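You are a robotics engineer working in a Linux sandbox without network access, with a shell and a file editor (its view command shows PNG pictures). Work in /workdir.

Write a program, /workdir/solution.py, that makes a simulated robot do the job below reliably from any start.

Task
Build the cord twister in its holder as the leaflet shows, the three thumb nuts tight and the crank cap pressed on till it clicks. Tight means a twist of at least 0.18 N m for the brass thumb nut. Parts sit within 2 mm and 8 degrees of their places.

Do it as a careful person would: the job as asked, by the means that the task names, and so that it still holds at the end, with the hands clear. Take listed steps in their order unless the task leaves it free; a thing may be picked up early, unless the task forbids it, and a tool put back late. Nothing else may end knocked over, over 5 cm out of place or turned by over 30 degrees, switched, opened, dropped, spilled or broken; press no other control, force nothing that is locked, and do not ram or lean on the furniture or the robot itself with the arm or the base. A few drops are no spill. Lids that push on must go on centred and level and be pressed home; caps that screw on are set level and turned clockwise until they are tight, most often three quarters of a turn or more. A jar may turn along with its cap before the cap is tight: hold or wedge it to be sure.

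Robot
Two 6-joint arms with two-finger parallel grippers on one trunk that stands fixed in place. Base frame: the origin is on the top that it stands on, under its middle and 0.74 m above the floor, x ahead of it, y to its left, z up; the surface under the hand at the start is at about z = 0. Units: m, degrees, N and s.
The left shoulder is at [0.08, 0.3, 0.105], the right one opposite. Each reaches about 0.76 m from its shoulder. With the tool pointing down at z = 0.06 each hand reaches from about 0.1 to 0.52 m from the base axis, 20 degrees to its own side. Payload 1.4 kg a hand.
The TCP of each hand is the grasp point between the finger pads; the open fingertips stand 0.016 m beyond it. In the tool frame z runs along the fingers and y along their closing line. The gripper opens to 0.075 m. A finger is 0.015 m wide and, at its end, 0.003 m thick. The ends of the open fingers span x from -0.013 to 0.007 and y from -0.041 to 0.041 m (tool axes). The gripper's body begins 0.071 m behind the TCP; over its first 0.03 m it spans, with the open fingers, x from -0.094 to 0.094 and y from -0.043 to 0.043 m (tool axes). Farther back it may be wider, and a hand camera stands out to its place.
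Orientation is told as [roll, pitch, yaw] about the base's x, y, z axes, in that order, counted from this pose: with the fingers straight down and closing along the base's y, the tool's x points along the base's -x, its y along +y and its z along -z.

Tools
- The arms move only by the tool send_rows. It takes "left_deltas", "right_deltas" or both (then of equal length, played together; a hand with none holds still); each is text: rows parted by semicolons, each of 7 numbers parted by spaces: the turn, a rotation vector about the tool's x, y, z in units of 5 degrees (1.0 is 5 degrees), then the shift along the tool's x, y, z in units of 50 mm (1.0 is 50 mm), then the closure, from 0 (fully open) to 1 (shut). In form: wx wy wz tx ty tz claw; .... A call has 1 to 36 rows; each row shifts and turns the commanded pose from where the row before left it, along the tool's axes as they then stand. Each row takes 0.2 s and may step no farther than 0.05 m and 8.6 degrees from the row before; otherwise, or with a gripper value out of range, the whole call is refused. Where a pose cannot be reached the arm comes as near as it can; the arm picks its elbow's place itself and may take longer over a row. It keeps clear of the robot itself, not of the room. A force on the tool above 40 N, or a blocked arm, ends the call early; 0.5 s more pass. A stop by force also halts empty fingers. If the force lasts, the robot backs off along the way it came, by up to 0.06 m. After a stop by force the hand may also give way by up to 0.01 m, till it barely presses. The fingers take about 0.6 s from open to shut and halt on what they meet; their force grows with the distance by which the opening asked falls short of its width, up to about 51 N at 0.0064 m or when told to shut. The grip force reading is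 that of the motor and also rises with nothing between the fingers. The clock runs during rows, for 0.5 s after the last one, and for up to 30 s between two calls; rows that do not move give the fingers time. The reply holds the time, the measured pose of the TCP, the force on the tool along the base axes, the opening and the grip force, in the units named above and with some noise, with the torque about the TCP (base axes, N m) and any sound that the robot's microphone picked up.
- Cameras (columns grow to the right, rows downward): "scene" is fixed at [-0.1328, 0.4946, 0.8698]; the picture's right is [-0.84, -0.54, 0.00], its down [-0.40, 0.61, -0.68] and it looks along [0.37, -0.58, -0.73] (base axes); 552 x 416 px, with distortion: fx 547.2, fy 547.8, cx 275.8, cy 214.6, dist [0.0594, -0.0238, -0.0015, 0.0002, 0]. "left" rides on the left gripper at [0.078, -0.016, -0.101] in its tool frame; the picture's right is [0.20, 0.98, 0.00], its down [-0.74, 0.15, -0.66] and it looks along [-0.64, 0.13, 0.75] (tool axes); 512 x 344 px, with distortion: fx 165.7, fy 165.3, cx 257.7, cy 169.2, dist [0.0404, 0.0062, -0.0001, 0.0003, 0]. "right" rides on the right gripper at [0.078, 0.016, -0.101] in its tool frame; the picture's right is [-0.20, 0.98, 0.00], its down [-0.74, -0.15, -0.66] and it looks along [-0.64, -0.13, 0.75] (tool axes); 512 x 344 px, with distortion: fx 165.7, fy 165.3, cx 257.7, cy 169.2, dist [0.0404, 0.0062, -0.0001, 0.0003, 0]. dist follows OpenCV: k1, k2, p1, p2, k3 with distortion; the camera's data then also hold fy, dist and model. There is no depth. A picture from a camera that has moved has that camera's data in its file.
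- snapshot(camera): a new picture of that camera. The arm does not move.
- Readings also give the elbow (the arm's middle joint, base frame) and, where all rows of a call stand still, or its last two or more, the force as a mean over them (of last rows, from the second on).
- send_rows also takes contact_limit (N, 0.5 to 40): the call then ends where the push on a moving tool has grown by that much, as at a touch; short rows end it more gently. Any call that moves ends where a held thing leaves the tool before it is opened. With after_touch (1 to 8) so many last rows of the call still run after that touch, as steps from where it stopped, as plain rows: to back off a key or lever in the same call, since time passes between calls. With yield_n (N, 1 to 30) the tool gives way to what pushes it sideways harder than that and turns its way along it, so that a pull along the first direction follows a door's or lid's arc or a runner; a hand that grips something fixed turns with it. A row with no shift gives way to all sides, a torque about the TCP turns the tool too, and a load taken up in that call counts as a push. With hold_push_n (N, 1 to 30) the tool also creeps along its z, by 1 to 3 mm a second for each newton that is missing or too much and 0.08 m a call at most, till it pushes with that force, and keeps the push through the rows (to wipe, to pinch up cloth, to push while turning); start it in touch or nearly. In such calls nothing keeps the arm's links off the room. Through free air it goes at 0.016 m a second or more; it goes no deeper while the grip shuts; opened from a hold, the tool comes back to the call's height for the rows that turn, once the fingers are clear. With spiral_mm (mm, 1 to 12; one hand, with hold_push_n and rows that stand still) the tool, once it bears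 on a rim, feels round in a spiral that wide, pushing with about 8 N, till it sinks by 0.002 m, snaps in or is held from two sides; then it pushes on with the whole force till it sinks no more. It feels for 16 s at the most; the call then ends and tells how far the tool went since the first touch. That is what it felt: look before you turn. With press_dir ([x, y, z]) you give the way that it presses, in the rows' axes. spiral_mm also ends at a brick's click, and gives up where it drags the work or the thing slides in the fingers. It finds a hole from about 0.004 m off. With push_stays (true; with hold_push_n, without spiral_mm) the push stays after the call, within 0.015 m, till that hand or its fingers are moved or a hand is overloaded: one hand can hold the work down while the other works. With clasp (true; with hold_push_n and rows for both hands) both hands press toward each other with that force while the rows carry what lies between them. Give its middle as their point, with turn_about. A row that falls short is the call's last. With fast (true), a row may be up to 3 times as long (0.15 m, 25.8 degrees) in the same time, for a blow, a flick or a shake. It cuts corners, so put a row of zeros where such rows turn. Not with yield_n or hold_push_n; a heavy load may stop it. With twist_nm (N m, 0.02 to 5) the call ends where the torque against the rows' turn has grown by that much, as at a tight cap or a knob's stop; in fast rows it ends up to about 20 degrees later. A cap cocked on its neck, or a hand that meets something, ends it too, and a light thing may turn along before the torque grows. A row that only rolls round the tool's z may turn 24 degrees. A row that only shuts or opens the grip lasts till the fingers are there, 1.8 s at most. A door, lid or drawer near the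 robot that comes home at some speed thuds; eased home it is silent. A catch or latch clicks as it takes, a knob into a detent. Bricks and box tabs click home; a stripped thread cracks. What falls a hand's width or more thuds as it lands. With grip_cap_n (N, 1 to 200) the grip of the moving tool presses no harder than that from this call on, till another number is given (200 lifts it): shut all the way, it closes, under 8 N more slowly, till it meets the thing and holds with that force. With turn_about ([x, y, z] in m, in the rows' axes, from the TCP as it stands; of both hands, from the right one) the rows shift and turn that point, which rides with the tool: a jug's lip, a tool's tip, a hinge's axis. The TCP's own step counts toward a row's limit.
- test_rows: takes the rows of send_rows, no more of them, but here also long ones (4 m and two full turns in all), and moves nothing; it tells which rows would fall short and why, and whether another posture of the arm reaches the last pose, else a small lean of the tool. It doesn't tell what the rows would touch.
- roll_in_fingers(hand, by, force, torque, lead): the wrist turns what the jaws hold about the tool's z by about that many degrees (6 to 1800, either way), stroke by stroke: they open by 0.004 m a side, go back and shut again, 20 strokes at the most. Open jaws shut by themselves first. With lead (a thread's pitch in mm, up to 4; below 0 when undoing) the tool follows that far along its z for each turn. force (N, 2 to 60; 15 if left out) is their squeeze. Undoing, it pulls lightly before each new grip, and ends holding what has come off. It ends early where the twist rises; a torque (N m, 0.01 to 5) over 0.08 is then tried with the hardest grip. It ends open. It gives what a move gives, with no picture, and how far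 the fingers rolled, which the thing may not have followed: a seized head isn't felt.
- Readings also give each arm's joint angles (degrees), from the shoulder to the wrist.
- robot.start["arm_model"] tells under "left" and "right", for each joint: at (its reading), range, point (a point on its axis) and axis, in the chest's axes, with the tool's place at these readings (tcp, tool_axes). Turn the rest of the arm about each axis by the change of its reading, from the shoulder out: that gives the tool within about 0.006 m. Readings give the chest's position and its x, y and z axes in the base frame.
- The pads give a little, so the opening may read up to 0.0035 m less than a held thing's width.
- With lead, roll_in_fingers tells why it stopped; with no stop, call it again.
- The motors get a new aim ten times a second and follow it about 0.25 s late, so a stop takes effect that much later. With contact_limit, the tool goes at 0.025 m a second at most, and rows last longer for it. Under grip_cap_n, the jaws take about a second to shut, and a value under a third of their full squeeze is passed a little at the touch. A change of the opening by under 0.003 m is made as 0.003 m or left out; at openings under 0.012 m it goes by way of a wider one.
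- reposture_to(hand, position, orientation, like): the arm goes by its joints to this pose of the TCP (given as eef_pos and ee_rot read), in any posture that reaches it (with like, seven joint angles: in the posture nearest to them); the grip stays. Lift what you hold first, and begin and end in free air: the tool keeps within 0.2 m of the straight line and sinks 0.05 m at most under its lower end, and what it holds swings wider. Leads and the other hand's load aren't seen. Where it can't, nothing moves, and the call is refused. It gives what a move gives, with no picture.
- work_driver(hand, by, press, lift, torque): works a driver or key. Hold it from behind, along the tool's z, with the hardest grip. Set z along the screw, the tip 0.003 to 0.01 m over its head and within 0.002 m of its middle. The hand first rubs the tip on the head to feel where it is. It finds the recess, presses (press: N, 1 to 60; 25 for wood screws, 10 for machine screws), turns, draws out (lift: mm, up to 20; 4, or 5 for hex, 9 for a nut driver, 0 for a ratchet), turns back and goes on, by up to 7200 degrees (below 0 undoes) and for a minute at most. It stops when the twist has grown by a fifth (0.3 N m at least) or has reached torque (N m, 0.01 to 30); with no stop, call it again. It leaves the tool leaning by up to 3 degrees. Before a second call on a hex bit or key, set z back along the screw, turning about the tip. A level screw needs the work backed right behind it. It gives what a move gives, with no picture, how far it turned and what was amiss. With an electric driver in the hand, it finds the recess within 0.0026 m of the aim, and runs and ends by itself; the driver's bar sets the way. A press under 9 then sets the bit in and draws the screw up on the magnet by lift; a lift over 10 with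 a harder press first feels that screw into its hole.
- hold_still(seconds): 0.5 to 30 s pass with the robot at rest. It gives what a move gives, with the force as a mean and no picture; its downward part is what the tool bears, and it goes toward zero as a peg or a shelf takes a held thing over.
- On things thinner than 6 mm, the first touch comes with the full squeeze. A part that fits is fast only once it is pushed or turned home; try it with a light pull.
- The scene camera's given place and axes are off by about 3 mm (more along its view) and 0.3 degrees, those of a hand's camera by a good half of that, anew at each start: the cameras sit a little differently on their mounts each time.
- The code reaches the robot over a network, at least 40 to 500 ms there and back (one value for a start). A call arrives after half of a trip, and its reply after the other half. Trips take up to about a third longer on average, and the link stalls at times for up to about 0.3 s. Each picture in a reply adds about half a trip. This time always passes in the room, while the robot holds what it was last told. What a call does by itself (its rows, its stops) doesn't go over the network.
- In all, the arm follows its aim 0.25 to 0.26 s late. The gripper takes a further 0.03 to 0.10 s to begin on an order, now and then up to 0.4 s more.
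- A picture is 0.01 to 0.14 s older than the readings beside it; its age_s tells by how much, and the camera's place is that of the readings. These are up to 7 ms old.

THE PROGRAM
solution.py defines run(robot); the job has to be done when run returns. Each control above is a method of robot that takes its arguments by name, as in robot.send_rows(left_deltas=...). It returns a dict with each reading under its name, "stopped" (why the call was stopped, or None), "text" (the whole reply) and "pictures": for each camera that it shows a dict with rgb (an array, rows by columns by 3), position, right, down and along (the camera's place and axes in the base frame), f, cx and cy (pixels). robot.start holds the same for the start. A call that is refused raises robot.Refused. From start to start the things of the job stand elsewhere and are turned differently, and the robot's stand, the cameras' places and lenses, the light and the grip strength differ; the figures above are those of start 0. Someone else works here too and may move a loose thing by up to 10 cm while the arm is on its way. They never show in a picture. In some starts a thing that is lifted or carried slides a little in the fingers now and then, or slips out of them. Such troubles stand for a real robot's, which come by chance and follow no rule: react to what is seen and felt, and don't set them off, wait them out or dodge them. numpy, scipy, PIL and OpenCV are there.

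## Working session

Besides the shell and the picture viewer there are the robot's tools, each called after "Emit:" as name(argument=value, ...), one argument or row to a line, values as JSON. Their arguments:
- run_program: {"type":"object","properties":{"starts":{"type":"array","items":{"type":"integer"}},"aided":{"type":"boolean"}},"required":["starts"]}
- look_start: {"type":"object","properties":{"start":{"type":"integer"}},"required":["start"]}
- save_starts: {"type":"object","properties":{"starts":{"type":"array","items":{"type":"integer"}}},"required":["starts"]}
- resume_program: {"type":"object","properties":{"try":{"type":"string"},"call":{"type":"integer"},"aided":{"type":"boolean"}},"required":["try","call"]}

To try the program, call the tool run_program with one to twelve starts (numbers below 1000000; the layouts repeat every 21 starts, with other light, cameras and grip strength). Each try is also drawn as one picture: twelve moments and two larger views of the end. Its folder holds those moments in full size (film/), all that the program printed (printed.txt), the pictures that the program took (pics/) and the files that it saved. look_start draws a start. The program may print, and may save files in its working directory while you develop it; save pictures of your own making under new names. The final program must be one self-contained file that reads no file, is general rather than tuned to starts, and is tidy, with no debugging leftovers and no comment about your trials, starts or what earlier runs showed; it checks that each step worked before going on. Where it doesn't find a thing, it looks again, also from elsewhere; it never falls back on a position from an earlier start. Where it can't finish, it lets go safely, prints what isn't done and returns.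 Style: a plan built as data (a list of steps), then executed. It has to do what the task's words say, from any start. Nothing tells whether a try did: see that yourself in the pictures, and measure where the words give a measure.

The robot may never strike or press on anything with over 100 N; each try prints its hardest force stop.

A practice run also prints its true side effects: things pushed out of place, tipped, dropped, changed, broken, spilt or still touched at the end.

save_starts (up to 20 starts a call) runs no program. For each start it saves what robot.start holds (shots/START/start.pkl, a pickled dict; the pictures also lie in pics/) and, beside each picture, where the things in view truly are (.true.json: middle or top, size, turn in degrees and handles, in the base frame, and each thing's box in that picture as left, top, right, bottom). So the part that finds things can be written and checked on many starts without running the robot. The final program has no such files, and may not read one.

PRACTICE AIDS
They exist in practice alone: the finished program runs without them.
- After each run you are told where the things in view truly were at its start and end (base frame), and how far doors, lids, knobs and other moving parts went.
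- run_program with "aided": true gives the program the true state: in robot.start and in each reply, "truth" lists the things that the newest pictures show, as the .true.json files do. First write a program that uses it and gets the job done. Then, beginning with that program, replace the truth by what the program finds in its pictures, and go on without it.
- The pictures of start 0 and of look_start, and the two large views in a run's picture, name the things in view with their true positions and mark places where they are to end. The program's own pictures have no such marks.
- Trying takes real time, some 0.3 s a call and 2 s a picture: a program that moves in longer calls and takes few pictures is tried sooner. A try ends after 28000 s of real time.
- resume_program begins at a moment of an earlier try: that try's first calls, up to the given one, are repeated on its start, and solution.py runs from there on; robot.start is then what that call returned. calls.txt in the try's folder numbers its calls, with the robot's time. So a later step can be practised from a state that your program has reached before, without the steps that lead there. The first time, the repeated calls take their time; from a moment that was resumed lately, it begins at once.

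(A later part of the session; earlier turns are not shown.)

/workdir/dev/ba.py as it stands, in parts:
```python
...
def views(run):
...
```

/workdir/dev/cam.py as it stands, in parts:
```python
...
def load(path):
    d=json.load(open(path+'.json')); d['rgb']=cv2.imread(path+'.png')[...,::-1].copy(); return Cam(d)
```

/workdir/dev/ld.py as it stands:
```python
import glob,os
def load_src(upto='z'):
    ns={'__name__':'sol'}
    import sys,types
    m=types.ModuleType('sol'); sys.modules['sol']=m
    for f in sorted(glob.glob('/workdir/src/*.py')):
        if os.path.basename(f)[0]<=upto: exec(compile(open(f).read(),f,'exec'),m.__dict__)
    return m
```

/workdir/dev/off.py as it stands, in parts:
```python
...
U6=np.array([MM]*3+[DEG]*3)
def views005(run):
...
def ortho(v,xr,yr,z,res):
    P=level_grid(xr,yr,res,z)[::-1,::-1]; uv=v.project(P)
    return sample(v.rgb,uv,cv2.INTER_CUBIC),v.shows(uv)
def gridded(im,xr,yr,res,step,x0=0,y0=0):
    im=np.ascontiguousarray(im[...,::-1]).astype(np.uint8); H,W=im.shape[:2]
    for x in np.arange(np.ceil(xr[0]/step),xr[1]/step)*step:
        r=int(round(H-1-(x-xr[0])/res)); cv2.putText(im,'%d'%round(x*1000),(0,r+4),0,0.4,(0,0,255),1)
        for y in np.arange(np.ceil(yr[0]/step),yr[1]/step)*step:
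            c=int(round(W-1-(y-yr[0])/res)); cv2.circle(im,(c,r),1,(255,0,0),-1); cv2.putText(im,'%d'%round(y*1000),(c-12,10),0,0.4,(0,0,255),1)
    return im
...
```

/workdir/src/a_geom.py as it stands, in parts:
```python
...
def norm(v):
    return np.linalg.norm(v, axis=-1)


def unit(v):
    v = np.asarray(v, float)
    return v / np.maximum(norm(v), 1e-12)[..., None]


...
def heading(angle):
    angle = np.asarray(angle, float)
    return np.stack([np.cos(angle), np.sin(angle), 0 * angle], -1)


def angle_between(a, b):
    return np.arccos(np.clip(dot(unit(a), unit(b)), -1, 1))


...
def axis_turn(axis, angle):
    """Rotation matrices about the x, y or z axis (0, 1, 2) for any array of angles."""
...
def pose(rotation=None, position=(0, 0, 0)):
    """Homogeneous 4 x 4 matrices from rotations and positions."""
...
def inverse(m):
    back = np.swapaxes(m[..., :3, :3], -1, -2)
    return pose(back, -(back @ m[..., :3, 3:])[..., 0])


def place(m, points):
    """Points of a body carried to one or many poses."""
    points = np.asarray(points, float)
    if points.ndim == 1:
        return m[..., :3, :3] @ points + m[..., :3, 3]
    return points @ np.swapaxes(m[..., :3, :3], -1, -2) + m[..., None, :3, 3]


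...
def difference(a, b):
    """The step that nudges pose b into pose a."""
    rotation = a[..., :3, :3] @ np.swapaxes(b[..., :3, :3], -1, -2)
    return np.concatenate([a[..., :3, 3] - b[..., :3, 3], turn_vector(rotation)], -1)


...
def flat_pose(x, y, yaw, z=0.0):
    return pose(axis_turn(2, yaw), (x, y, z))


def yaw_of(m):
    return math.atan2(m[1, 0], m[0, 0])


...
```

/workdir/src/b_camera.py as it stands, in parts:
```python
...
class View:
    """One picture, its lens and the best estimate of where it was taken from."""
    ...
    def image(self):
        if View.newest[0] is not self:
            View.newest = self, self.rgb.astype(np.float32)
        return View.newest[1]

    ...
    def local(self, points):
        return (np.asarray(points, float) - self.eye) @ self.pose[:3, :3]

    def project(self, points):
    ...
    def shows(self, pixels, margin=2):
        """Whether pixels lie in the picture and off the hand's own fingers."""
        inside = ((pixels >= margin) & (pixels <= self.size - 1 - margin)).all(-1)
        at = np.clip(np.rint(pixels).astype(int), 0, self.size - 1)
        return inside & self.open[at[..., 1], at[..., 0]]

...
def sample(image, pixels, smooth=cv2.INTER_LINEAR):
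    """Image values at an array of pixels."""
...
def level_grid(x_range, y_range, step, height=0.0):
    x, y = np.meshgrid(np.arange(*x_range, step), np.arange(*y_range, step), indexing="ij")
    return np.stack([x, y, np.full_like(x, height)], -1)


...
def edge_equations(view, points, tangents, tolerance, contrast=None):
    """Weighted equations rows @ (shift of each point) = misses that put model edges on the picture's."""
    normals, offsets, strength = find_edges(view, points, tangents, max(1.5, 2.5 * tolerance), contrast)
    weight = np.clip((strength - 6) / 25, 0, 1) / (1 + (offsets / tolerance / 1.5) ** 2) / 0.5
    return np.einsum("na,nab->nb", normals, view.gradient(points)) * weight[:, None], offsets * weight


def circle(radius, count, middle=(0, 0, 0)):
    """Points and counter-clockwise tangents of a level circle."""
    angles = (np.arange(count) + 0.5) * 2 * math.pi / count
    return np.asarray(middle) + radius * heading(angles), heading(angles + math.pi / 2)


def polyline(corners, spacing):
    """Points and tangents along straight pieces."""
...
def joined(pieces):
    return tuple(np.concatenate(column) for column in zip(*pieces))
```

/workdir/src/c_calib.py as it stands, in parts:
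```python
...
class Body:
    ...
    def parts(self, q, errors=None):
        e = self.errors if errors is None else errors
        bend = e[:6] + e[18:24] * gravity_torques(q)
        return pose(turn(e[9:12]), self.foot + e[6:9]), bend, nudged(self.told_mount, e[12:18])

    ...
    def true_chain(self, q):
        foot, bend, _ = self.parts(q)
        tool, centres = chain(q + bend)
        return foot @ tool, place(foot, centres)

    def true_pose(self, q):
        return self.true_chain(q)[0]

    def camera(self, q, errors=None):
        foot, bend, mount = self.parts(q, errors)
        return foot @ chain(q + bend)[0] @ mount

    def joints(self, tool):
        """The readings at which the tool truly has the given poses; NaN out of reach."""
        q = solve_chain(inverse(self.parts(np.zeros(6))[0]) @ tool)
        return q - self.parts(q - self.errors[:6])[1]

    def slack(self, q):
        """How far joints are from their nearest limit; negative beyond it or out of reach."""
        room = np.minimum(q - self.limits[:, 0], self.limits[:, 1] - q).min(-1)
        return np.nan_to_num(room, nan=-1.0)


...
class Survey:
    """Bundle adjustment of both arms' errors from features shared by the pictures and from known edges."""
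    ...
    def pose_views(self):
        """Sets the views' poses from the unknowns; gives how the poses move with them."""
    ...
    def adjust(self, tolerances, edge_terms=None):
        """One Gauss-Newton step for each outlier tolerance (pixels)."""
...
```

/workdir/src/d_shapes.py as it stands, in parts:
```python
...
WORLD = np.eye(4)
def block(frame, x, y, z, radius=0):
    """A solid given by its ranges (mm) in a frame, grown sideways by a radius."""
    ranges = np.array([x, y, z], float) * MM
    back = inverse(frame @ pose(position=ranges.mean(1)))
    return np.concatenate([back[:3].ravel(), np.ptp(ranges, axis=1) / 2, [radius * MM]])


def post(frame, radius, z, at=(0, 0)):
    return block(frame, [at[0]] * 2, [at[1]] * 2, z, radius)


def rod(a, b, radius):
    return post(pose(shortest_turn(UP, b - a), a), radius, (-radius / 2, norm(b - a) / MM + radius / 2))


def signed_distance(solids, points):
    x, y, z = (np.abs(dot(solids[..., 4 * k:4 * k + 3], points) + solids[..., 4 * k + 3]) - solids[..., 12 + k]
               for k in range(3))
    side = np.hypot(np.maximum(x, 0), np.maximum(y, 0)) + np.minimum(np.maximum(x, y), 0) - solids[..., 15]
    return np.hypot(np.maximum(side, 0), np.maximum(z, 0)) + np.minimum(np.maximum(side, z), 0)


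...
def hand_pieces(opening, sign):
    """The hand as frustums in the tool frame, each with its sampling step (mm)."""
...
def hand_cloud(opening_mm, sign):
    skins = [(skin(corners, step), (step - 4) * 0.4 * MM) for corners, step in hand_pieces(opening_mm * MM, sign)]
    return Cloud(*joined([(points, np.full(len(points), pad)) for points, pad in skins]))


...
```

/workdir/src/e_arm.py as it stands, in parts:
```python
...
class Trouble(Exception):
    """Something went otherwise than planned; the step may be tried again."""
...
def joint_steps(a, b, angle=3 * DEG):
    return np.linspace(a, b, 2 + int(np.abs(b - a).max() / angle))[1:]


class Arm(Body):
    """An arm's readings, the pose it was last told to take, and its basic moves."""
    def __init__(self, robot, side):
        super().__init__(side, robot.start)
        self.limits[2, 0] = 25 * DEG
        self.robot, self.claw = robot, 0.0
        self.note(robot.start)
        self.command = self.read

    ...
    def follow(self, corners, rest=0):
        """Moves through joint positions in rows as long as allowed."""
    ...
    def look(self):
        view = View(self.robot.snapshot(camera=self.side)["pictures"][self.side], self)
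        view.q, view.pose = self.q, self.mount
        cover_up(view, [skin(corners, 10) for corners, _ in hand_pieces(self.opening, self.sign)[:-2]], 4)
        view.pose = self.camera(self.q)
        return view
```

```bash
cd /workdir; cat >> src/d_shapes.py <<'E'


def first_hits(solids, eye, points):
    """Where the sight lines to points first enter each solid: 0 at the eye, 1 at the point, else infinite."""
    solids = np.reshape(solids, (-1, 16))
    frames, radius = solids[:, :12].reshape(-1, 3, 4), solids[:, 15]
    start = frames[:, :, :3] @ eye + frames[:, :, 3]
    way = ((points - eye) @ frames[:, :, :3].reshape(-1, 3).T).reshape(len(points), len(solids), 3) + 1e-12
    spread = (solids[:, 12:15] + radius[:, None] * (1, 1, 0)) / np.abs(way)
    enter, leave = (-start / way - spread).max(-1), (-start / way + spread).min(-1)
    square = dot(way[..., :2], way[..., :2])
    middle = -dot(start[:, :2], way[..., :2]) / square
    outer = norm(solids[:, 12:14]) + radius
    half = np.sqrt(np.maximum(middle ** 2 - (dot(start[:, :2], start[:, :2]) - outer ** 2) / square, 0))
    enter, leave = np.maximum(enter, middle - half), np.minimum(leave, middle + half)
    return np.where((enter < leave) & (enter > 0), enter, np.inf)


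def in_sight(solids, eye, points, depth=0.3 * MM):
    """Whether no solid lies more than a small depth before the points."""
    return (1 - first_hits(solids, eye, points).min(1, initial=np.inf)) * norm(points - eye) < depth
E
cat > src/g_paddle.py <<'E'


# ---------------------------------------------------------------- the paddle and its holder

DECK, DECK_RADIUS = 58, 68
BUSH_HOLES = 36 * heading(np.radians([0, 120, -120]))[:, :2]
STUDS = 52 * heading(np.radians([60, -60, 180]))[:, :2]
DECK_HOLES = [(at, 6) for at in BUSH_HOLES] + [((0, 0), 4.2)]


def mosaic(views, grid, channel):
    """The mean of a colour measure over the views that show each point of a grid."""
    total, count = np.zeros(grid.shape[:-1]), np.zeros(grid.shape[:-1])
    for view in views:
        pixels = view.project(grid)
        weight = view.shows(pixels) * (view.local(grid)[..., 2] > 0) / norm(grid - view.eye) ** 4
        total += weight * sample(channel(view.image), pixels)
        count += weight
    return (total / np.maximum(count, 1e-9)).astype(np.float32)


def find_paddle(views):
    """The paddle's frame, found as a light wooden disc with holes; and how well it matches."""
    step = 3 * MM
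    patch = level_grid((-27 * step, 27.5 * step), (-27 * step, 27.5 * step), step) / MM
    best = -1, None
    for height in np.arange(DECK - 18, DECK + 19, 6) * MM:
        grid = level_grid((0.14, 0.56), (-0.5, 0.3), step, height)
        wood = mosaic(views, grid, lambda image: image[..., 0] - image[..., 2])
        for yaw in np.radians(np.arange(-28, 29, 4)):
            at = (patch @ axis_turn(2, yaw))[..., :2]
            light = np.maximum(np.clip((DECK_RADIUS - norm(at)) / 4 + 0.5, 0, 1), (at[..., 0] < 0) & (np.abs(at[..., 1]) < 15))
            holes = sum(np.clip((radius - norm(at - middle)) / 4 + 0.5, 0, 1) for middle, radius in DECK_HOLES)
            match = cv2.matchTemplate(wood, (light - 2 * holes).astype(np.float32), cv2.TM_CCOEFF_NORMED)
            i, j = np.unravel_index(match.argmax(), match.shape)
            if match[i, j] > best[0]:
                best = match[i, j], flat_pose(*grid[i + 27, j + 27, :2], yaw, height - DECK * MM)
    return best[1], best[0]


def paddle_solids(frame):
    return ([post(frame, DECK_RADIUS, (DECK - 8, DECK)), block(frame, (-130, -60), (-15, 15), (DECK - 8, DECK))]
            + [post(frame, 3, (DECK, 106), at) for at in STUDS])


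def paddle_edges(frame):
    """Points and tangents of the edges of the paddle's top; the wood lies to their left."""
    rim = circle(DECK_RADIUS * MM, 90, (0, 0, DECK * MM))
    pieces = [[column[rim[0][:, 0] > -64 * MM] for column in rim]]
    for at, radius in DECK_HOLES:
        points, tangents = circle(radius * MM, 16, np.array([*at, DECK]) * MM)
        pieces.append((points, -tangents))
    for side in (1, -1):
        pieces.append(polyline(np.array([(-72, 15 * side, DECK), (-112, 15 * side, DECK)])[::side] * MM, 5 * MM))
    points, tangents = joined(pieces)
    return place(frame, points), tangents @ frame[:3, :3].T


def paddle_equations(view, frame, solids, tolerance):
    """Equations for a nudge of the view that puts the paddle's edges where the picture shows them."""
    points, tangents = paddle_edges(frame)
    seen = in_sight(solids, view.eye, points) & (view.local(points)[:, 2] > 0.03) & (norm(points - view.eye) < 0.36)
    rows, misses = edge_equations(view, points[seen], tangents[seen], tolerance, -unit((1, 1, 0.5)))
    return np.c_[-rows, np.cross(rows, points[seen] - view.eye)], misses
E
cat >> src/c_calib.py <<'E'

    def carry(self, motion):
        """Moves the whole solution rigidly."""
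        for body in self.bodies:
            foot = motion @ body.parts(np.zeros(6))[0]
            body.errors[6:12] = difference(foot, pose(position=body.foot))
        self.points = place(motion, self.points)
        self.pose_views()
E
cat > tmp/t13.py <<'E'
import sys;sys.path.insert(0,'dev')
from off import *
st=int(sys.argv[1])
s,B,V=views005('runs/005_start%d'%st); V=[v for v in V if 'gripper' not in v.tag]
S=Survey(list(B.values()),V);S.adjust([8,6,4,3,2,1.5,1,.7])
t=time.time();F,m=find_paddle(V);print(F[:3,3],np.degrees(yaw_of(F)),m,time.time()-t)
S.carry(pose(position=(0,0,-F[2,3])));F[2,3]=0
S.adjust([3,2,2,1.5,1,.7,.6,.5,.5,.4],lambda v,tol:paddle_equations(v,F,paddle_solids(F),tol))
S.carry(inverse(F))
for b in B.values(): print(b.errors[:12]/np.r_[[DEG]*6,[MM]*3,[DEG]*3])
pickle.dump((B,V),open('tmp/V%d.pkl'%st,'wb'))
out=[]
for z in(0.058,0.01):
    xr,yr=(-.14,.11),(-0.1,0.1);A=[]
    for v in V:
        if norm(v.eye-[0,0,.06])<0.25:
            im,ok=ortho(v,xr,yr,z,0.00025);im=im.astype(np.float32);im[~ok]=np.nan;A.append(im)
    out.append(gridded(np.nan_to_num(np.nanmedian(A,0)),xr,yr,0.00025,0.02))
cv2.imwrite('tmp/a.png',np.hstack(out))
P=S.points;print(np.histogram(P[np.hypot(P[:,0],P[:,1])<.4,2]*1000,np.arange(-6,16))[0])
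E
python tmp/t13.py 8 2>&1 | grep -v Warn
```

```text
[ 0.34 -0.06  0.  ] 0.0 0.9015439 3.1461024284362793
[   0.19    0.07   -0.17    2.53   -1.68    3.03 -336.54   58.38   -3.26   -0.03   -0.73    0.42]
[  -0.01    0.46    0.22   -1.38    0.34    0.81 -350.56   54.37   -1.38   -0.04   -1.16   -0.02]
[ 1  5  3  0  0  4  0  3  4  5  6 10 14 20 23 13 14 16 11 14  6]
```

View /workdir/tmp/a.png

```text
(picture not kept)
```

```bash
cd /workdir; ls src; cat >> src/d_shapes.py <<'E'


def hand_solids(tool, opening, sign):
    ranges = [np.stack([corners.min((0, 1, 2)), corners.max((0, 1, 2))], 1) for corners, _ in hand_pieces(opening, sign)]
    return [block(tool, *(sides / MM)) for sides in ranges]


def segment_gap(points, a, b):
    """Distances of points (n, k, 3) from segments (n, 3)."""
    way, offset = (b - a)[:, None], points - a[:, None]
    return norm(offset - way * np.clip(dot(offset, way) / dot(way, way), 0, 1)[..., None])
E
python - <<'E'
s=open('/workdir/src/e_arm.py').read()
s=s.replace('''        self.robot, self.claw = robot, 0.0
''','''        self.robot, self.claw, self.load = robot, 0.0, None
        self.random = np.random.default_rng(1)
''')
s+='''
    def solids(self):
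        tool, (shoulder, elbow, pitch, cross) = self.true_chain(self.q)
        return hand_solids(tool, self.opening, self.sign) + [rod(shoulder, elbow, 50), rod(elbow, pitch, 50), rod(pitch, cross, 45)]

    def clearance(self, q, solids, opening=None, load=None):
        """The room around the arm, its hand and a load (a cloud in the tool frame) at joint positions."""
        q = np.reshape(q, (-1, 6))
        tool, centres = self.true_chain(q)
        hand = hand_cloud(round((self.opening if opening is None else opening) / MM), self.sign)
        shares = np.linspace(0, 1, 7)[:, None]
        links = np.concatenate([centres[:, k, None] * (1 - shares) + centres[:, k + 1, None] * shares for k in (1, 2)], 1)
        own = segment_gap(place(tool, hand.middles), centres[:, 0], centres[:, 1]) - hand.radii - 0.03
        room = [hand.clearance(tool, solids), signed_distance(solids, links[:, :, None]).min((1, 2)) - 0.045, own.min(1)]
        return np.min(room + ([load.clearance(tool, solids)] if load else []), 0)

    def effort(self, q, start=None):
        return norm((q - (self.q if start is None else start)) * (1.5, 1.5, 1.5, 1, 1, 0.6))

    def route(self, goal, solids, load=None, margin=14 * MM):
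        """Joint positions to pass on a clear way to a goal: straight if possible, else lifted or round about."""
        ends = np.array([self.q, goal])
        end_room = self.clearance(ends, solids, load=load)
        lift = np.array([0, -1, 0, 0, 0, 0]) * DEG
        ways = [[self.q + a * lift, goal + b * lift] for a in (0, 6, 13, 22, 35) for b in (0, 6, 13, 22, 35)]
        ways.sort(key=lambda way: self.effort(way[0]) + self.effort(way[1], goal))
        for _ in range(120):
            middle = ends.mean(0) + lift * self.random.uniform(5, 50) + self.random.normal(0, 18 * DEG, 6)
            ways.append([self.q + lift * self.random.uniform(0, 12), middle, goal + lift * self.random.uniform(0, 12)])
        for way in ways:
            corners = np.clip(way + [goal], self.limits[:, 0] + DEG, self.limits[:, 1] - DEG)
            q = np.concatenate([joint_steps(a, b, 2 * DEG) for a, b in zip([self.q, *corners], corners)])
            wanted = np.minimum(margin, (end_room - MM + 0.04 * self.effort(q[:, None], ends)).min(1))
            if all((self.clearance(q[k::4], solids, load=load) >= wanted[k::4]).all() for k in range(min(4, len(q)))):
                return corners
        raise Trouble(f"no clear way for the {self.side} arm")

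    def viewpoints(self, target, distances, elevations, count=4000):
        """Reachable joint positions from which the camera shows a point, clear of the fingers; and the eyes."""
        draw = self.random.uniform
        back = (axis_turn(2, draw(0, 2 * math.pi, count)) @ axis_turn(1, math.pi / 2 - np.radians(draw(*elevations, count))))
        off_middle = axis_turn(0, np.radians(draw(-38, -12, count))) @ axis_turn(1, np.radians(draw(-25, 25, count)))
        rotation = back @ TOOL_DOWN @ axis_turn(2, draw(0, 2 * math.pi, count)) @ off_middle
        eyes = target + back[:, :, 2] * draw(*distances, (count, 1))
        q = self.joints(pose(rotation, eyes) @ inverse(self.mount))
        reached = self.slack(q) > 4 * DEG
        return q[reached], eyes[reached]
'''
open('/workdir/src/e_arm.py','w').write(s)
E
cat > src/m_bench.py <<'E'


# ---------------------------------------------------------------- the bench

PARKED = np.radians((0, -25, 115, 50, 0, 0))
SURVEY = {
    "right": ((-14, -24, 116, 80, 8, 46), (-26, 10, 88, 78, -10, 100), (-66, -24, 116, 72, 8, 98),
              (22, -2, 106, 48, -6, 110), (46, 30, 64, 78, -14, 112), (56, -26, 116, 72, 2, -56),
              (46, 34, 52, 80, 8, -12), (-24, -8, 118, 82, 34, -74), (-58, 38, 58, 70, 40, -80),
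              (-40, 24, 74, 78, 20, -90), (-8, 16, 76, 80, -4, -112), (-22, 14, 80, 82, -4, -50),
              (-4, -18, 112, 78, -8, -40)),
    "left": ((-70, 46, 34, 82, 6, -82), (-64, -32, 120, 70, 2, 62), (-34, 10, 84, 82, 10, 114),
             (-28, 40, 56, 76, -42, 108), (-56, -20, 112, 74, -2, 24), (-30, 8, 88, 74, -4, -18),
             (-40, -8, 106, 74, 10, -58), (-28, 14, 84, 70, 16, -104), (-34, 4, 102, 40, 10, -108),
             (-52, 38, 58, 76, 32, -114), (-80, 24, 68, 82, 0, -94))}


class Bench:
    """The two arms and all that is known of what stands on the table."""

    def __init__(self, robot):
        self.robot = robot
        self.arms = [Arm(robot, side) for side in ("right", "left")]
        self.paddle, self.fixtures, self.views = None, [], []

    def other(self, arm):
        return self.arms[arm is self.arms[0]]

    def obstacles(self, arm):
        return np.array(self.fixtures + self.other(arm).solids())

    def go(self, arm, q, rest=0):
        arm.follow(arm.route(q, self.obstacles(arm)), rest)

    def park(self, arm):
        if arm.effort(PARKED) > 0.1:
            self.go(arm, PARKED)

    def look_at(self, arm, target, distances, elevations, unlike=(), aside=1.0):
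        """Takes a picture of a point, from a direction other than those of the given views."""
        q, eyes = arm.viewpoints(target, distances, elevations)
        cost = 0.25 * arm.effort(q) + 8 * norm(eyes - target)
        for view in unlike:
            cost += aside * 3 * np.maximum(1 - angle_between(eyes - target, view.eye - target) / (70 * DEG), 0) ** 2
        solids = self.obstacles(arm)
        for some in np.array_split(np.argsort(cost), 1 + len(cost) // 32):
            for k in some[arm.clearance(q[some], solids) > 14 * MM]:
                if in_sight(solids, eyes[k], target[None], 12 * MM)[0]:
                    self.go(arm, q[k], rest=2)
                    return arm.look()
        raise Trouble("no place to look from")

    def survey(self):
        """Looks over the table with both hands, finds the paddle and learns where the arms truly are."""
        for arm in self.arms:
            arm.follow([arm.q - (0, 14 * DEG, 0, 0, 0, 0), PARKED])
        for arm in self.arms:
            for q in np.radians(SURVEY[arm.side]):
                arm.follow([q], rest=2)
                self.views.append(arm.look())
            arm.follow([PARKED])
        survey = Survey(self.arms, self.views)
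        survey.adjust([8, 6, 4, 3, 2, 1.5, 1, 0.7])
        self.paddle, match = find_paddle(self.views)
        survey.carry(pose(position=-self.paddle[2, 3] * UP))
        self.paddle[2, 3] = 0
        self.fixtures = room_solids(self.paddle) + paddle_solids(self.paddle)
        self.anchor(survey, [3, 2, 2, 1.5, 1, 0.7])
        for arm in self.arms:
            close = []
            for elevations in ((55, 85), (35, 55), (25, 40), (45, 70), (25, 45)):
                close.append(self.look_at(arm, place(self.paddle, DECK * MM * UP), (0.11, 0.2), elevations, close))
            self.views += close
            self.park(arm)
        self.anchor(Survey(self.arms, self.views), [2, 1.5, 1, 0.7, 0.6, 0.5, 0.4])
        return match

    def anchor(self, survey, tolerances):
        solids = paddle_solids(self.paddle)
        survey.adjust(tolerances, lambda view, tolerance: paddle_equations(view, self.paddle, solids, tolerance))


def room_solids(paddle):
    return [block(WORLD, (-200, 900), (-900, 900), (-100, 0)), post(WORLD, 60, (0, 900)),
            block(WORLD, (530, 900), (-900, 900), (0, 450)), block(paddle, (-120, 400), (480, 900), (0, 190)),
            post(WORLD, 60, (0, 150), (60, 300)), post(WORLD, 60, (0, 150), (60, -300)), block(paddle, (-130, 200), (80, 480), (0, 90)),
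            block(WORLD, (0, 900), (-900, 900), (0, 45))]
E
cat > dev/rec.py <<'E'
"""Dev recorder: wraps the robot, logs calls to out.txt, keeps truth."""
import sys,pickle,time,traceback,copy,numpy as np
sys.path.insert(0,'/workdir/dev')
class Rec:
    def __init__(s,robot):
        s.r=robot; s.start=robot.start; s.Refused=robot.Refused; s.f=open('out.txt','w',buffering=1); s.n=0; s.truth=robot.start.get('truth'); s.t=0; s.calls=[]
    def log(s,*a): print('%4d %6.1f'%(s.n,s.t),*a,file=s.f)
    def __getattr__(s,name):
        def call(**kw):
            r=getattr(s.r,name)(**kw); s.n+=1; s.t=r.get('t',s.t)
            if r.get('truth'): s.truth=r['truth']
            ex=[l for l in r['text'].split('\n') if not l.startswith(('t:','left_','right_','chest','right joints','left joints','taken'))]
            if ex or r['stopped']: s.log('   !',name,{k:v for k,v in kw.items() if 'deltas' not in k},r['stopped'],ex)
            s.calls.append((s.n,name,kw,{k:v for k,v in r.items() if k not in('pictures','truth')}))
            return r
        return call
def freeze(v):
    d={k:x for k,x in v.__dict__.items() if k not in('arm','rgb','open')}; d['side']=v.arm.side if v.arm else None
    import cv2; d['png']=cv2.imencode('.png',v.rgb)[1]; d['open']=np.packbits(v.open); return d
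def thaw(d,sol,arms=None):
    import cv2; v=sol.View.__new__(sol.View); v.__dict__.update({k:x for k,x in d.items() if k!='png'}); v.rgb=cv2.imdecode(d['png'],1)
    v.open=np.unpackbits(d['open']).reshape(v.rgb.shape[:2]).astype(bool); v.arm=arms and arms[d['side']]; return v
E
cat > solution.py <<'E'
import sys;sys.path.insert(0,'/workdir/dev')
from off import *
from rec import *
def run(robot):
    r=Rec(robot); look=Arm.look
    def look2(a): v=look(a); v.truth=r.truth; v.call=r.n; return v
    Arm.look=look2
    b=Bench(r); close=[]
    try:
        m=b.survey(); r.log('paddle',b.paddle[:3,3],np.degrees(yaw_of(b.paddle)),m,time.process_time())
        T={}
        for v in b.views:
            for t in v.truth or []:
                if 'centre' in t: T[(t['name'],tuple(np.round(np.array(t['centre'])/.02)))]=t
        P=[t for t in T.values() if t['name']=='twister paddle'][0]
        F=flat_pose(*P['centre'][:2],np.radians(P['yaw']-90)*0)@pose(position=(.031,0,0)); M=b.paddle@inverse(F); r.log(P,difference(M,WORLD)/U6)
        names=('brass bush','pinion spindle','spacer','drive gear','gear cover','twister crank','brass thumb nut','crank cap')
        base=b.fixtures[:-6]+paddle_solids(b.paddle)+[block(b.paddle,(-124,88),(-84,84),(0,10)),block(b.paddle,(-130,200),(80,480),(0,48)),block(WORLD,(0,900),(-900,900),(0,12))]
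        b.fixtures=base+[post(pose(position=place(M,t['centre'])*[1,1,0]),max(t['size'])*500,(0,t['foot_top_z'][1]*1000)) for t in T.values() if t['name'] in names]
        done=set()
        for a in b.arms:
            for t in T.values():
                p=place(M,t['centre'])
                if t['name'] in names and t['name'] not in done and (p[1]<0.03)==(a.side=='right') and .17<p[0]<.46:
                    done.add(t['name']); vs=[]; fx=b.fixtures; 
                    for el in((55,85),(25,45),(10,30)):
                        try:
                            q=p+UP*min(.02,t['foot_top_z'][1]-p[2]); vs.append(b.look_at(a,q,(0.07,0.16),el,vs)); vs[-1].target=t
                        except Trouble as e: r.log(t['name'],e)
                    close+=vs
            b.park(a)
    except Exception: r.log(traceback.format_exc()); print('FAILED')
    st={k:v for k,v in robot.start.items()}
    pickle.dump(dict(start=st,errors={a.side:a.errors for a in b.arms},paddle=b.paddle,views=[freeze(v) for v in b.views],close=[freeze(v) for v in close],calls=r.calls),open('data.pkl','wb'))
    r.log('end',time.process_time())
E
python - <<'E'
import sys;sys.path.insert(0,'/workdir/dev')
from off import *
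s=pickle.load(open('/workdir/shots/0/start.pkl','rb'))
class R: start=s
a=Arm(R,'right'); t=np.array([.35,-.1,.058]); q,e=a.viewpoints(t,(.11,.2),(35,55)); print(len(q))
v=View(s['pictures']['right'])
for k in range(4): v.pose=a.camera(q[k]); print(v.project(t),np.degrees(q[k]))
print(a.true_pose(PARKED))
for i in range(20):
    import json,glob
    for f in glob.glob(f'/workdir/shots/{i}/pics/*.true.json'):
        for t in json.load(open(f)):
            if t['name']=='twister paddle': print(t)
E
```

```text
a_geom.py
b_camera.py
c_calib.py
d_shapes.py
e_arm.py
g_paddle.py
1267
[236.47 108.52] [ 19.79  -6.54 126.37  23.5   11.61 -50.65]
[246.28  52.91] [ 84.98  25.   122.19  68.27 -54.23  85.95]
[322.55 101.17] [32.16 37.08 66.61 74.82 12.52 50.59]
[326.71 103.43] [ 63.91  46.23  91.8   55.03 -73.68  43.68]
[[-0.77  0.    0.64  0.33]
 [ 0.    1.    0.   -0.3 ]
 [-0.64  0.   -0.77  0.19]
 [ 0.    0.    0.    1.  ]]Traceback (most recent call last):
  File "<stdin>", line 13, in <module>
TypeError: string indices must be integers, not 'str'
```

Emit:
run_program(
  starts=[0,1,3,4,6,7],
  aided=true,
)

```text
start 0: the program ran to its end; ended at 246 s after 105 calls; force stops 0; side effects: none; picture: runs/007_start0/film.png
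truly, at the start (base frame, m): brass bush middle [0.424, 0.161, 0.008], turned 171.0 degrees; pinion spindle middle [0.164, 0.14, 0.014], turned 57.0 degrees; spacer middle [0.436, -0.093, 0.024], turned 124.0 degrees; brass bush middle [0.108, 0.051, 0.008], turned 85.0 degrees; pinion spindle middle [0.494, -0.048, 0.01], turned -10.0 degrees; spacer middle [0.261, -0.323, 0.022], turned 54.0 degrees; brass bush middle [0.211, -0.198, 0.008], turned -177.0 degrees; pinion spindle middle [0.122, -0.086, 0.01], turned 100.0 degrees; spacer middle [0.392, -0.422, 0.022], turned -69.0 degrees; drive gear middle [0.436, 0.098, 0.044], turned -36.0 degrees; gear cover middle [0.426, -0.33, 0.018], turned -179.0 degrees; twister crank middle [0.227, -0.108, 0.03], turned 0.0 degrees; brass thumb nut middle [0.273, -0.278, 0.015], turned -143.0 degrees; brass thumb nut middle [0.486, -0.128, 0.007], turned 155.0 degrees; brass thumb nut middle [0.164, -0.203, 0.007], turned -43.0 degrees; crank cap middle [0.178, -0.409, 0.008], turned 78.0 degrees
truly, at the end (base frame, m): spacer middle [0.436, -0.093, 0.024], turned 124.0 degrees; pinion spindle middle [0.494, -0.048, 0.01], turned -10.0 degrees; spacer middle [0.261, -0.323, 0.022], turned 54.0 degrees; brass bush middle [0.211, -0.198, 0.008], turned -177.0 degrees; pinion spindle middle [0.122, -0.086, 0.01], turned 100.0 degrees; spacer middle [0.392, -0.422, 0.022], turned -69.0 degrees; gear cover middle [0.426, -0.33, 0.018], turned -179.0 degrees; twister crank middle [0.227, -0.108, 0.03], turned 0.0 degrees; brass thumb nut middle [0.273, -0.278, 0.015], turned -143.0 degrees; brass thumb nut middle [0.486, -0.128, 0.007], turned 155.0 degrees; brass thumb nut middle [0.164, -0.203, 0.007], turned -43.0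 degrees; crank cap middle [0.178, -0.409, 0.008], turned 78.0 degrees; die bridge middle [0.368, 0.282, 0.022], turned 0.0 degrees; black thumb nut middle [0.338, 0.226, 0.015], turned -90.0 degrees; bridge board middle [0.368, 0.255, 0.009], turned -90.0 degrees; black thumb nut middle [0.268, 0.226, 0.015], turned -90.0 degrees

start 1: the program ran to its end; ended at 211 s after 99 calls; force stops 0; side effects: none; picture: runs/007_start1/film.png
truly, at the start (base frame, m): brass bush middle [0.295, 0.183, 0.012], turned 59.0 degrees; pinion spindle middle [0.154, 0.205, 0.014], turned 129.0 degrees; spacer middle [0.489, -0.125, 0.014], turned 136.0 degrees; brass bush middle [0.495, 0.003, 0.008], turned -70.0 degrees; pinion spindle middle [0.173, -0.1, 0.01], turned -90.0 degrees; spacer middle [0.477, -0.048, 0.014], turned 47.0 degrees; brass bush middle [0.463, 0.214, 0.012], turned 148.0 degrees; pinion spindle middle [0.276, 0.251, 0.01], turned 125.0 degrees; spacer middle [0.463, -0.13, 0.007], turned -94.0 degrees; drive gear middle [0.198, 0.088, 0.034], turned -150.0 degrees; gear cover middle [0.35, -0.378, 0.014], turned -113.0 degrees; twister crank middle [0.21, -0.174, 0.02], turned 94.0 degrees; brass thumb nut middle [0.355, 0.025, 0.017], turned -4.0 degrees; brass thumb nut middle [0.154, -0.184, 0.007], turned -136.0 degrees; brass thumb nut middle [0.194, -0.002, 0.007], turned -16.0 degrees; crank cap middle [0.292, -0.262, 0.015], turned 105.0 degrees
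truly, at the end (base frame, m): brass bush middle [0.295, 0.183, 0.012], turned 59.0 degrees; spacer middle [0.489, -0.125, 0.014], turned 136.0 degrees; brass bush middle [0.495, 0.003, 0.008], turned -70.0 degrees; pinion spindle middle [0.173, -0.1, 0.01], turned -90.0 degrees; spacer middle [0.477, -0.048, 0.014], turned 47.0 degrees; spacer middle [0.463, -0.13, 0.007], turned -94.0 degrees; drive gear middle [0.198, 0.088, 0.034], turned -150.0 degrees; gear cover middle [0.35, -0.378, 0.014], turned -113.0 degrees; twister crank middle [0.21, -0.174, 0.02], turned 94.0 degrees; brass thumb nut middle [0.355, 0.025, 0.017], turned -4.0 degrees; brass thumb nut middle [0.154, -0.184, 0.007], turned -136.0 degrees; brass thumb nut middle [0.194, -0.002, 0.007], turned -16.0 degrees; crank cap middle [0.292, -0.262, 0.015], turned 105.0 degrees; black thumb nut middle [0.338, 0.326, 0.015], turned -90.0 degrees; black thumb nut middle [0.268, 0.326, 0.015], turned -90.0 degrees; die bridge middle [0.368, 0.382, 0.022], turned 0.0 degrees
truly, parts that move: flat box lid flap turns from 90 (shut) to 0 (open) degrees: 0 at the start, 0 to 0 on the way, 0 at the end

start 3: the program ran to its end; ended at 114 s after 63 calls; force stops 0; side effects: none; picture: runs/007_start3/film.png
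truly, at the start (base frame, m): brass bush middle [0.126, -0.086, 0.008], turned 40.0 degrees; pinion spindle middle [0.487, -0.18, 0.014], turned -87.0 degrees; spacer middle [0.455, -0.265, 0.007], turned -87.0 degrees; brass bush middle [0.421, -0.059, 0.012], turned -96.0 degrees; pinion spindle middle [0.174, 0.07, 0.01], turned -147.0 degrees; spacer middle [0.196, -0.142, 0.014], turned 57.0 degrees; brass bush middle [0.203, -0.225, 0.008], turned -111.0 degrees; pinion spindle middle [0.162, -0.404, 0.01], turned 83.0 degrees; drive gear middle [0.389, 0.051, 0.04], turned 117.0 degrees; gear cover middle [0.416, -0.557, 0.015], turned -1.0 degrees; twister crank middle [0.16, -0.278, 0.02], turned -79.0 degrees; brass thumb nut middle [0.49, -0.314, 0.007], turned 107.0 degrees; brass thumb nut middle [0.499, -0.239, 0.007], turned 7.0 degrees; brass thumb nut middle [0.221, -0.469, 0.011], turned 41.0 degrees; crank cap middle [0.083, -0.519, 0.007], turned 163.0 degrees; twister paddle middle [0.317, -0.255, 0.078], turned -90.0 degrees
truly, at the end (base frame, m): brass bush middle [0.126, -0.086, 0.008], turned 40.0 degrees; pinion spindle middle [0.487, -0.18, 0.014], turned -87.0 degrees; spacer middle [0.455, -0.265, 0.007], turned -87.0 degrees; brass bush middle [0.421, -0.059, 0.012], turned -96.0 degrees; pinion spindle middle [0.174, 0.07, 0.01], turned -147.0 degrees; spacer middle [0.196, -0.142, 0.014], turned 57.0 degrees; brass bush middle [0.203, -0.225, 0.008], turned -111.0 degrees; pinion spindle middle [0.162, -0.404, 0.01], turned 83.0 degrees; spacer middle [0.233, -0.397, 0.022], turned -64.0 degrees; drive gear middle [0.389, 0.051, 0.04], turned 117.0 degrees; gear cover middle [0.416, -0.557, 0.015], turned -1.0 degrees; twister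 crank middle [0.16, -0.278, 0.02], turned -79.0 degrees; brass thumb nut middle [0.49, -0.314, 0.007], turned 107.0 degrees; brass thumb nut middle [0.499, -0.239, 0.007], turned 7.0 degrees; brass thumb nut middle [0.221, -0.469, 0.011], turned 41.0 degrees; crank cap middle [0.083, -0.519, 0.007], turned 163.0 degrees
FAILED

start 4: the program ran to its end; ended at 254 s after 94 calls; force stops 0; side effects: none; picture: runs/007_start4/film.png
truly, at the start (base frame, m): brass bush middle [0.318, 0.118, 0.012], turned -167.0 degrees; pinion spindle middle [0.114, 0.06, 0.014], turned 167.0 degrees; spacer middle [0.19, -0.116, 0.014], turned 150.0 degrees; brass bush middle [0.421, 0.042, 0.012], turned 100.0 degrees; pinion spindle middle [0.185, 0.144, 0.01], turned -58.0 degrees; brass bush middle [0.405, 0.174, 0.008], turned -23.0 degrees; pinion spindle middle [0.12, -0.089, 0.01], turned 94.0 degrees; spacer middle [0.33, -0.449, 0.007], turned 180.0 degrees; drive gear middle [0.47, -0.033, 0.044], turned 150.0 degrees; gear cover middle [0.443, -0.35, 0.018], turned -90.0 degrees; twister crank middle [0.198, -0.205, 0.026], turned -161.0 degrees; brass thumb nut middle [0.448, -0.104, 0.009], turned 105.0 degrees; brass thumb nut middle [0.314, -0.109, 0.017], turned -89.0 degrees; crank cap middle [0.492, -0.122, 0.007], turned -48.0 degrees; die bridge middle [0.368, 0.282, 0.022], turned 0.0 degrees; braiding die middle [0.424, 0.226, 0.02], turned -90.0 degrees
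truly, at the end (base frame, m): brass bush middle [0.318, 0.118, 0.012], turned -167.0 degrees; pinion spindle middle [0.114, 0.06, 0.014], turned 167.0 degrees; spacer middle [0.19, -0.116, 0.014], turned 150.0 degrees; brass bush middle [0.421, 0.042, 0.012], turned 100.0 degrees; pinion spindle middle [0.185, 0.144, 0.01], turned -58.0 degrees; spacer middle [0.131, -0.368, 0.014], turned -34.0 degrees; brass bush middle [0.405, 0.174, 0.008], turned -23.0 degrees; pinion spindle middle [0.12, -0.089, 0.01], turned 94.0 degrees; spacer middle [0.33, -0.449, 0.007], turned 180.0 degrees; drive gear middle [0.47, -0.033, 0.044], turned 150.0 degrees; gear cover middle [0.443, -0.35, 0.018], turned -90.0 degrees; twister crank middle [0.198, -0.205, 0.026], turned -161.0 degrees; brass thumb nut middle [0.151, -0.427, 0.007], turned 59.0 degrees; brass thumb nut middle [0.448, -0.104, 0.009], turned 105.0 degrees; brass thumb nut middle [0.314, -0.109, 0.017], turned -89.0 degrees; crank cap middle [0.492, -0.122, 0.007], turned -48.0 degrees
truly, parts that move: flat box lid flap turns from 90 (shut) to 0 (open) degrees: 0 at the start, 0 to 0 on the way, 0 at the end

start 6: the program ran to its end; ended at 203 s after 95 calls; force stops 0; side effects: none; picture: runs/007_start6/film.png
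truly, at the start (base frame, m): brass bush middle [0.139, 0.1, 0.008], turned 160.0 degrees; pinion spindle middle [0.153, 0.192, 0.014], turned 23.0 degrees; spacer middle [0.181, -0.041, 0.014], turned -111.0 degrees; brass bush middle [0.286, 0.038, 0.009], turned -123.0 degrees; pinion spindle middle [0.455, 0.07, 0.018], turned 97.0 degrees; brass bush middle [0.34, 0.04, 0.008], turned 19.0 degrees; pinion spindle middle [0.491, -0.099, 0.01], turned -28.0 degrees; spacer middle [0.115, -0.111, 0.014], turned -114.0 degrees; drive gear middle [0.316, 0.113, 0.038], turned 173.0 degrees; gear cover middle [0.443, -0.25, 0.018], turned -90.0 degrees; twister crank middle [0.286, -0.388, 0.02], turned 81.0 degrees; brass thumb nut middle [0.481, -0.02, 0.007], turned 18.0 degrees; brass thumb nut middle [0.151, 0.005, 0.007], turned 48.0 degrees; brass thumb nut middle [0.172, -0.146, 0.007], turned 15.0 degrees; braiding die middle [0.424, 0.326, 0.02], turned -90.0 degrees; black thumb nut middle [0.338, 0.326, 0.015], turned -90.0 degrees
truly, at the end (base frame, m): brass bush middle [0.139, 0.1, 0.008], turned 160.0 degrees; pinion spindle middle [0.153, 0.192, 0.014], turned 23.0 degrees; spacer middle [0.181, -0.041, 0.014], turned -111.0 degrees; brass bush middle [0.286, 0.038, 0.009], turned -123.0 degrees; pinion spindle middle [0.455, 0.07, 0.018], turned 97.0 degrees; brass bush middle [0.34, 0.04, 0.008], turned 19.0 degrees; pinion spindle middle [0.491, -0.099, 0.01], turned -28.0 degrees; spacer middle [0.115, -0.111, 0.014], turned -114.0 degrees; drive gear middle [0.316, 0.113, 0.038], turned 173.0 degrees; gear cover middle [0.443, -0.25, 0.018], turned -90.0 degrees; twister crank middle [0.286, -0.388, 0.02], turned 81.0 degrees; brass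 thumb nut middle [0.481, -0.02, 0.007], turned 18.0 degrees; brass thumb nut middle [0.151, 0.005, 0.007], turned 48.0 degrees; brass thumb nut middle [0.172, -0.146, 0.007], turned 15.0 degrees; black thumb nut middle [0.338, 0.326, 0.015], turned -90.0 degrees; black thumb nut middle [0.268, 0.326, 0.015], turned -90.0 degrees
truly, parts that move: flat box lid turns from 90 (shut) to 0 (open) degrees: 0 at the start, 0 to 0 on the way, 0 at the end; flat box lid flap turns from 90 (shut) to 0 (open) degrees: 0 at the start, 0 to 0 on the way, 0 at the end; flat box left lid wing turns from 90 (shut) to 0 (open) degrees: 0 at the start, 0 to 0 on the way, 0 at the end; flat box right lid wing turns from 90 (shut) to 0 (open) degrees: 0 at the start, 0 to 0 on the way, 0 at the end

start 7: the program ran to its end; ended at 133 s after 74 calls; force stops 0; side effects: none; picture: runs/007_start7/film.png
truly, at the start (base frame, m): brass bush middle [0.184, 0.181, 0.008], turned -85.0 degrees; pinion spindle middle [0.169, 0.066, 0.014], turned -20.0 degrees; spacer middle [0.253, 0.044, 0.007], turned 179.0 degrees; brass bush middle [0.202, -0.083, 0.008], turned -108.0 degrees; pinion spindle middle [0.433, 0.295, 0.014], turned 90.0 degrees; spacer middle [0.456, -0.116, 0.007], turned -93.0 degrees; brass bush middle [0.151, -0.021, 0.008], turned -75.0 degrees; pinion spindle middle [0.122, -0.085, 0.01], turned 161.0 degrees; spacer middle [0.199, -0.037, 0.014], turned 77.0 degrees; drive gear middle [0.278, 0.251, 0.04], turned 132.0 degrees; gear cover middle [0.443, -0.25, 0.018], turned -90.0 degrees; twister crank middle [0.278, -0.316, 0.028], turned -129.0 degrees; brass thumb nut middle [0.401, -0.364, 0.007], turned -180.0 degrees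; brass thumb nut middle [0.125, -0.217, 0.007], turned 25.0 degrees; brass thumb nut middle [0.204, -0.316, 0.007], turned -167.0 degrees; crank cap middle [0.197, -0.178, 0.007], turned -36.0 degrees
truly, at the end (base frame, m): pinion spindle middle [0.169, 0.066, 0.014], turned -20.0 degrees; spacer middle [0.253, 0.044, 0.007], turned 179.0 degrees; brass bush middle [0.202, -0.083, 0.008], turned -108.0 degrees; pinion spindle middle [0.433, 0.295, 0.014], turned 90.0 degrees; spacer middle [0.456, -0.116, 0.007], turned -93.0 degrees; brass bush middle [0.151, -0.021, 0.008], turned -75.0 degrees; pinion spindle middle [0.122, -0.085, 0.01], turned 161.0 degrees; spacer middle [0.199, -0.037, 0.014], turned 77.0 degrees; drive gear middle [0.278, 0.251, 0.04], turned 132.0 degrees; gear cover middle [0.443, -0.25, 0.018], turned -90.0 degrees; twister crank middle [0.278, -0.316, 0.028], turned -129.0 degrees; brass thumb nut middle [0.401, -0.364, 0.007], turned -180.0 degrees; brass thumb nut middle [0.125, -0.217, 0.007], turned 25.0 degrees; brass thumb nut middle [0.204, -0.316, 0.007], turned -167.0 degrees; crank cap middle [0.197, -0.178, 0.007], turned -36.0 degrees; black thumb nut middle [0.338, 0.326, 0.015], turned -90.0 degrees
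FAILED
```

```bash
cd /workdir; for i in 0 1 3 4 6 7; do echo == $i; cut -c1-260 runs/007_start$i/out.txt | grep -v "^  File\|^    \S" | tail -n 8; done
```

```text
== 0
  74  145.6 {'name': 'twister paddle', 'centre': [0.317, -0.155, 0.078], 'size': [0.136, 0.198, 0.056], 'yaw': -90.0, 'tilt': 0, 'foot_top_z': [0.05, 0.106]} [-1.  3.  0.  0.  0.  0.]
  74  145.6 spacer no place to look from
  74  145.6 spacer no place to look from
  80  177.1 brass bush no place to look from
 105  245.8 drive gear no place to look from
 105  245.8 drive gear no place to look from
 105  245.8 drive gear no place to look from
 105  245.8 end 45.398866527
== 1
  99  210.9 brass bush no place to look from
  99  210.9 pinion spindle no place to look from
  99  210.9 pinion spindle no place to look from
  99  210.9 pinion spindle no place to look from
  99  210.9 drive gear no place to look from
  99  210.9 drive gear no place to look from
  99  210.9 drive gear no place to look from
  99  210.9 end 58.055257368
== 3
  63  113.6 Traceback (most recent call last):
                 ~~~~~~~~~~~~^^^^^^^^^^^^^^^^^^^^^^^^^^^^^^^^^^^^^^^^^^^^^^^^^^^^^^^^^^^^^^^^^^^^^^^^^
sol.Trouble: no place to look from

  63  113.6 end 9.267354961
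== 4
  90  219.4 brass thumb nut no place to look from
  90  219.4 brass thumb nut no place to look from
  91  231.5 brass bush no place to look from
  91  231.5 brass bush no place to look from
  91  231.5 brass bush no place to look from
  93  245.2 pinion spindle no place to look from
  93  245.2 pinion spindle no place to look from
  94  254.2 end 46.333569966
== 6
  95  203.2 brass bush no place to look from
  95  203.2 pinion spindle no place to look from
  95  203.2 pinion spindle no place to look from
  95  203.2 pinion spindle no place to look from
  95  203.2 drive gear no place to look from
  95  203.2 drive gear no place to look from
  95  203.2 drive gear no place to look from
  95  203.2 end 58.873556907
== 7
  74  132.8 paddle [ 0.34 -0.06  0.  ] 0.0 0.8871357 13.78630799
  74  132.8 Traceback (most recent call last):
      ~~~~~~~~~~~~~~~~~~~~~~~~~~~~~~~~~~~~~~~~~~~~~~~~~~~~~~^^^
IndexError: list index out of range

  74  132.8 end 14.118950402
```

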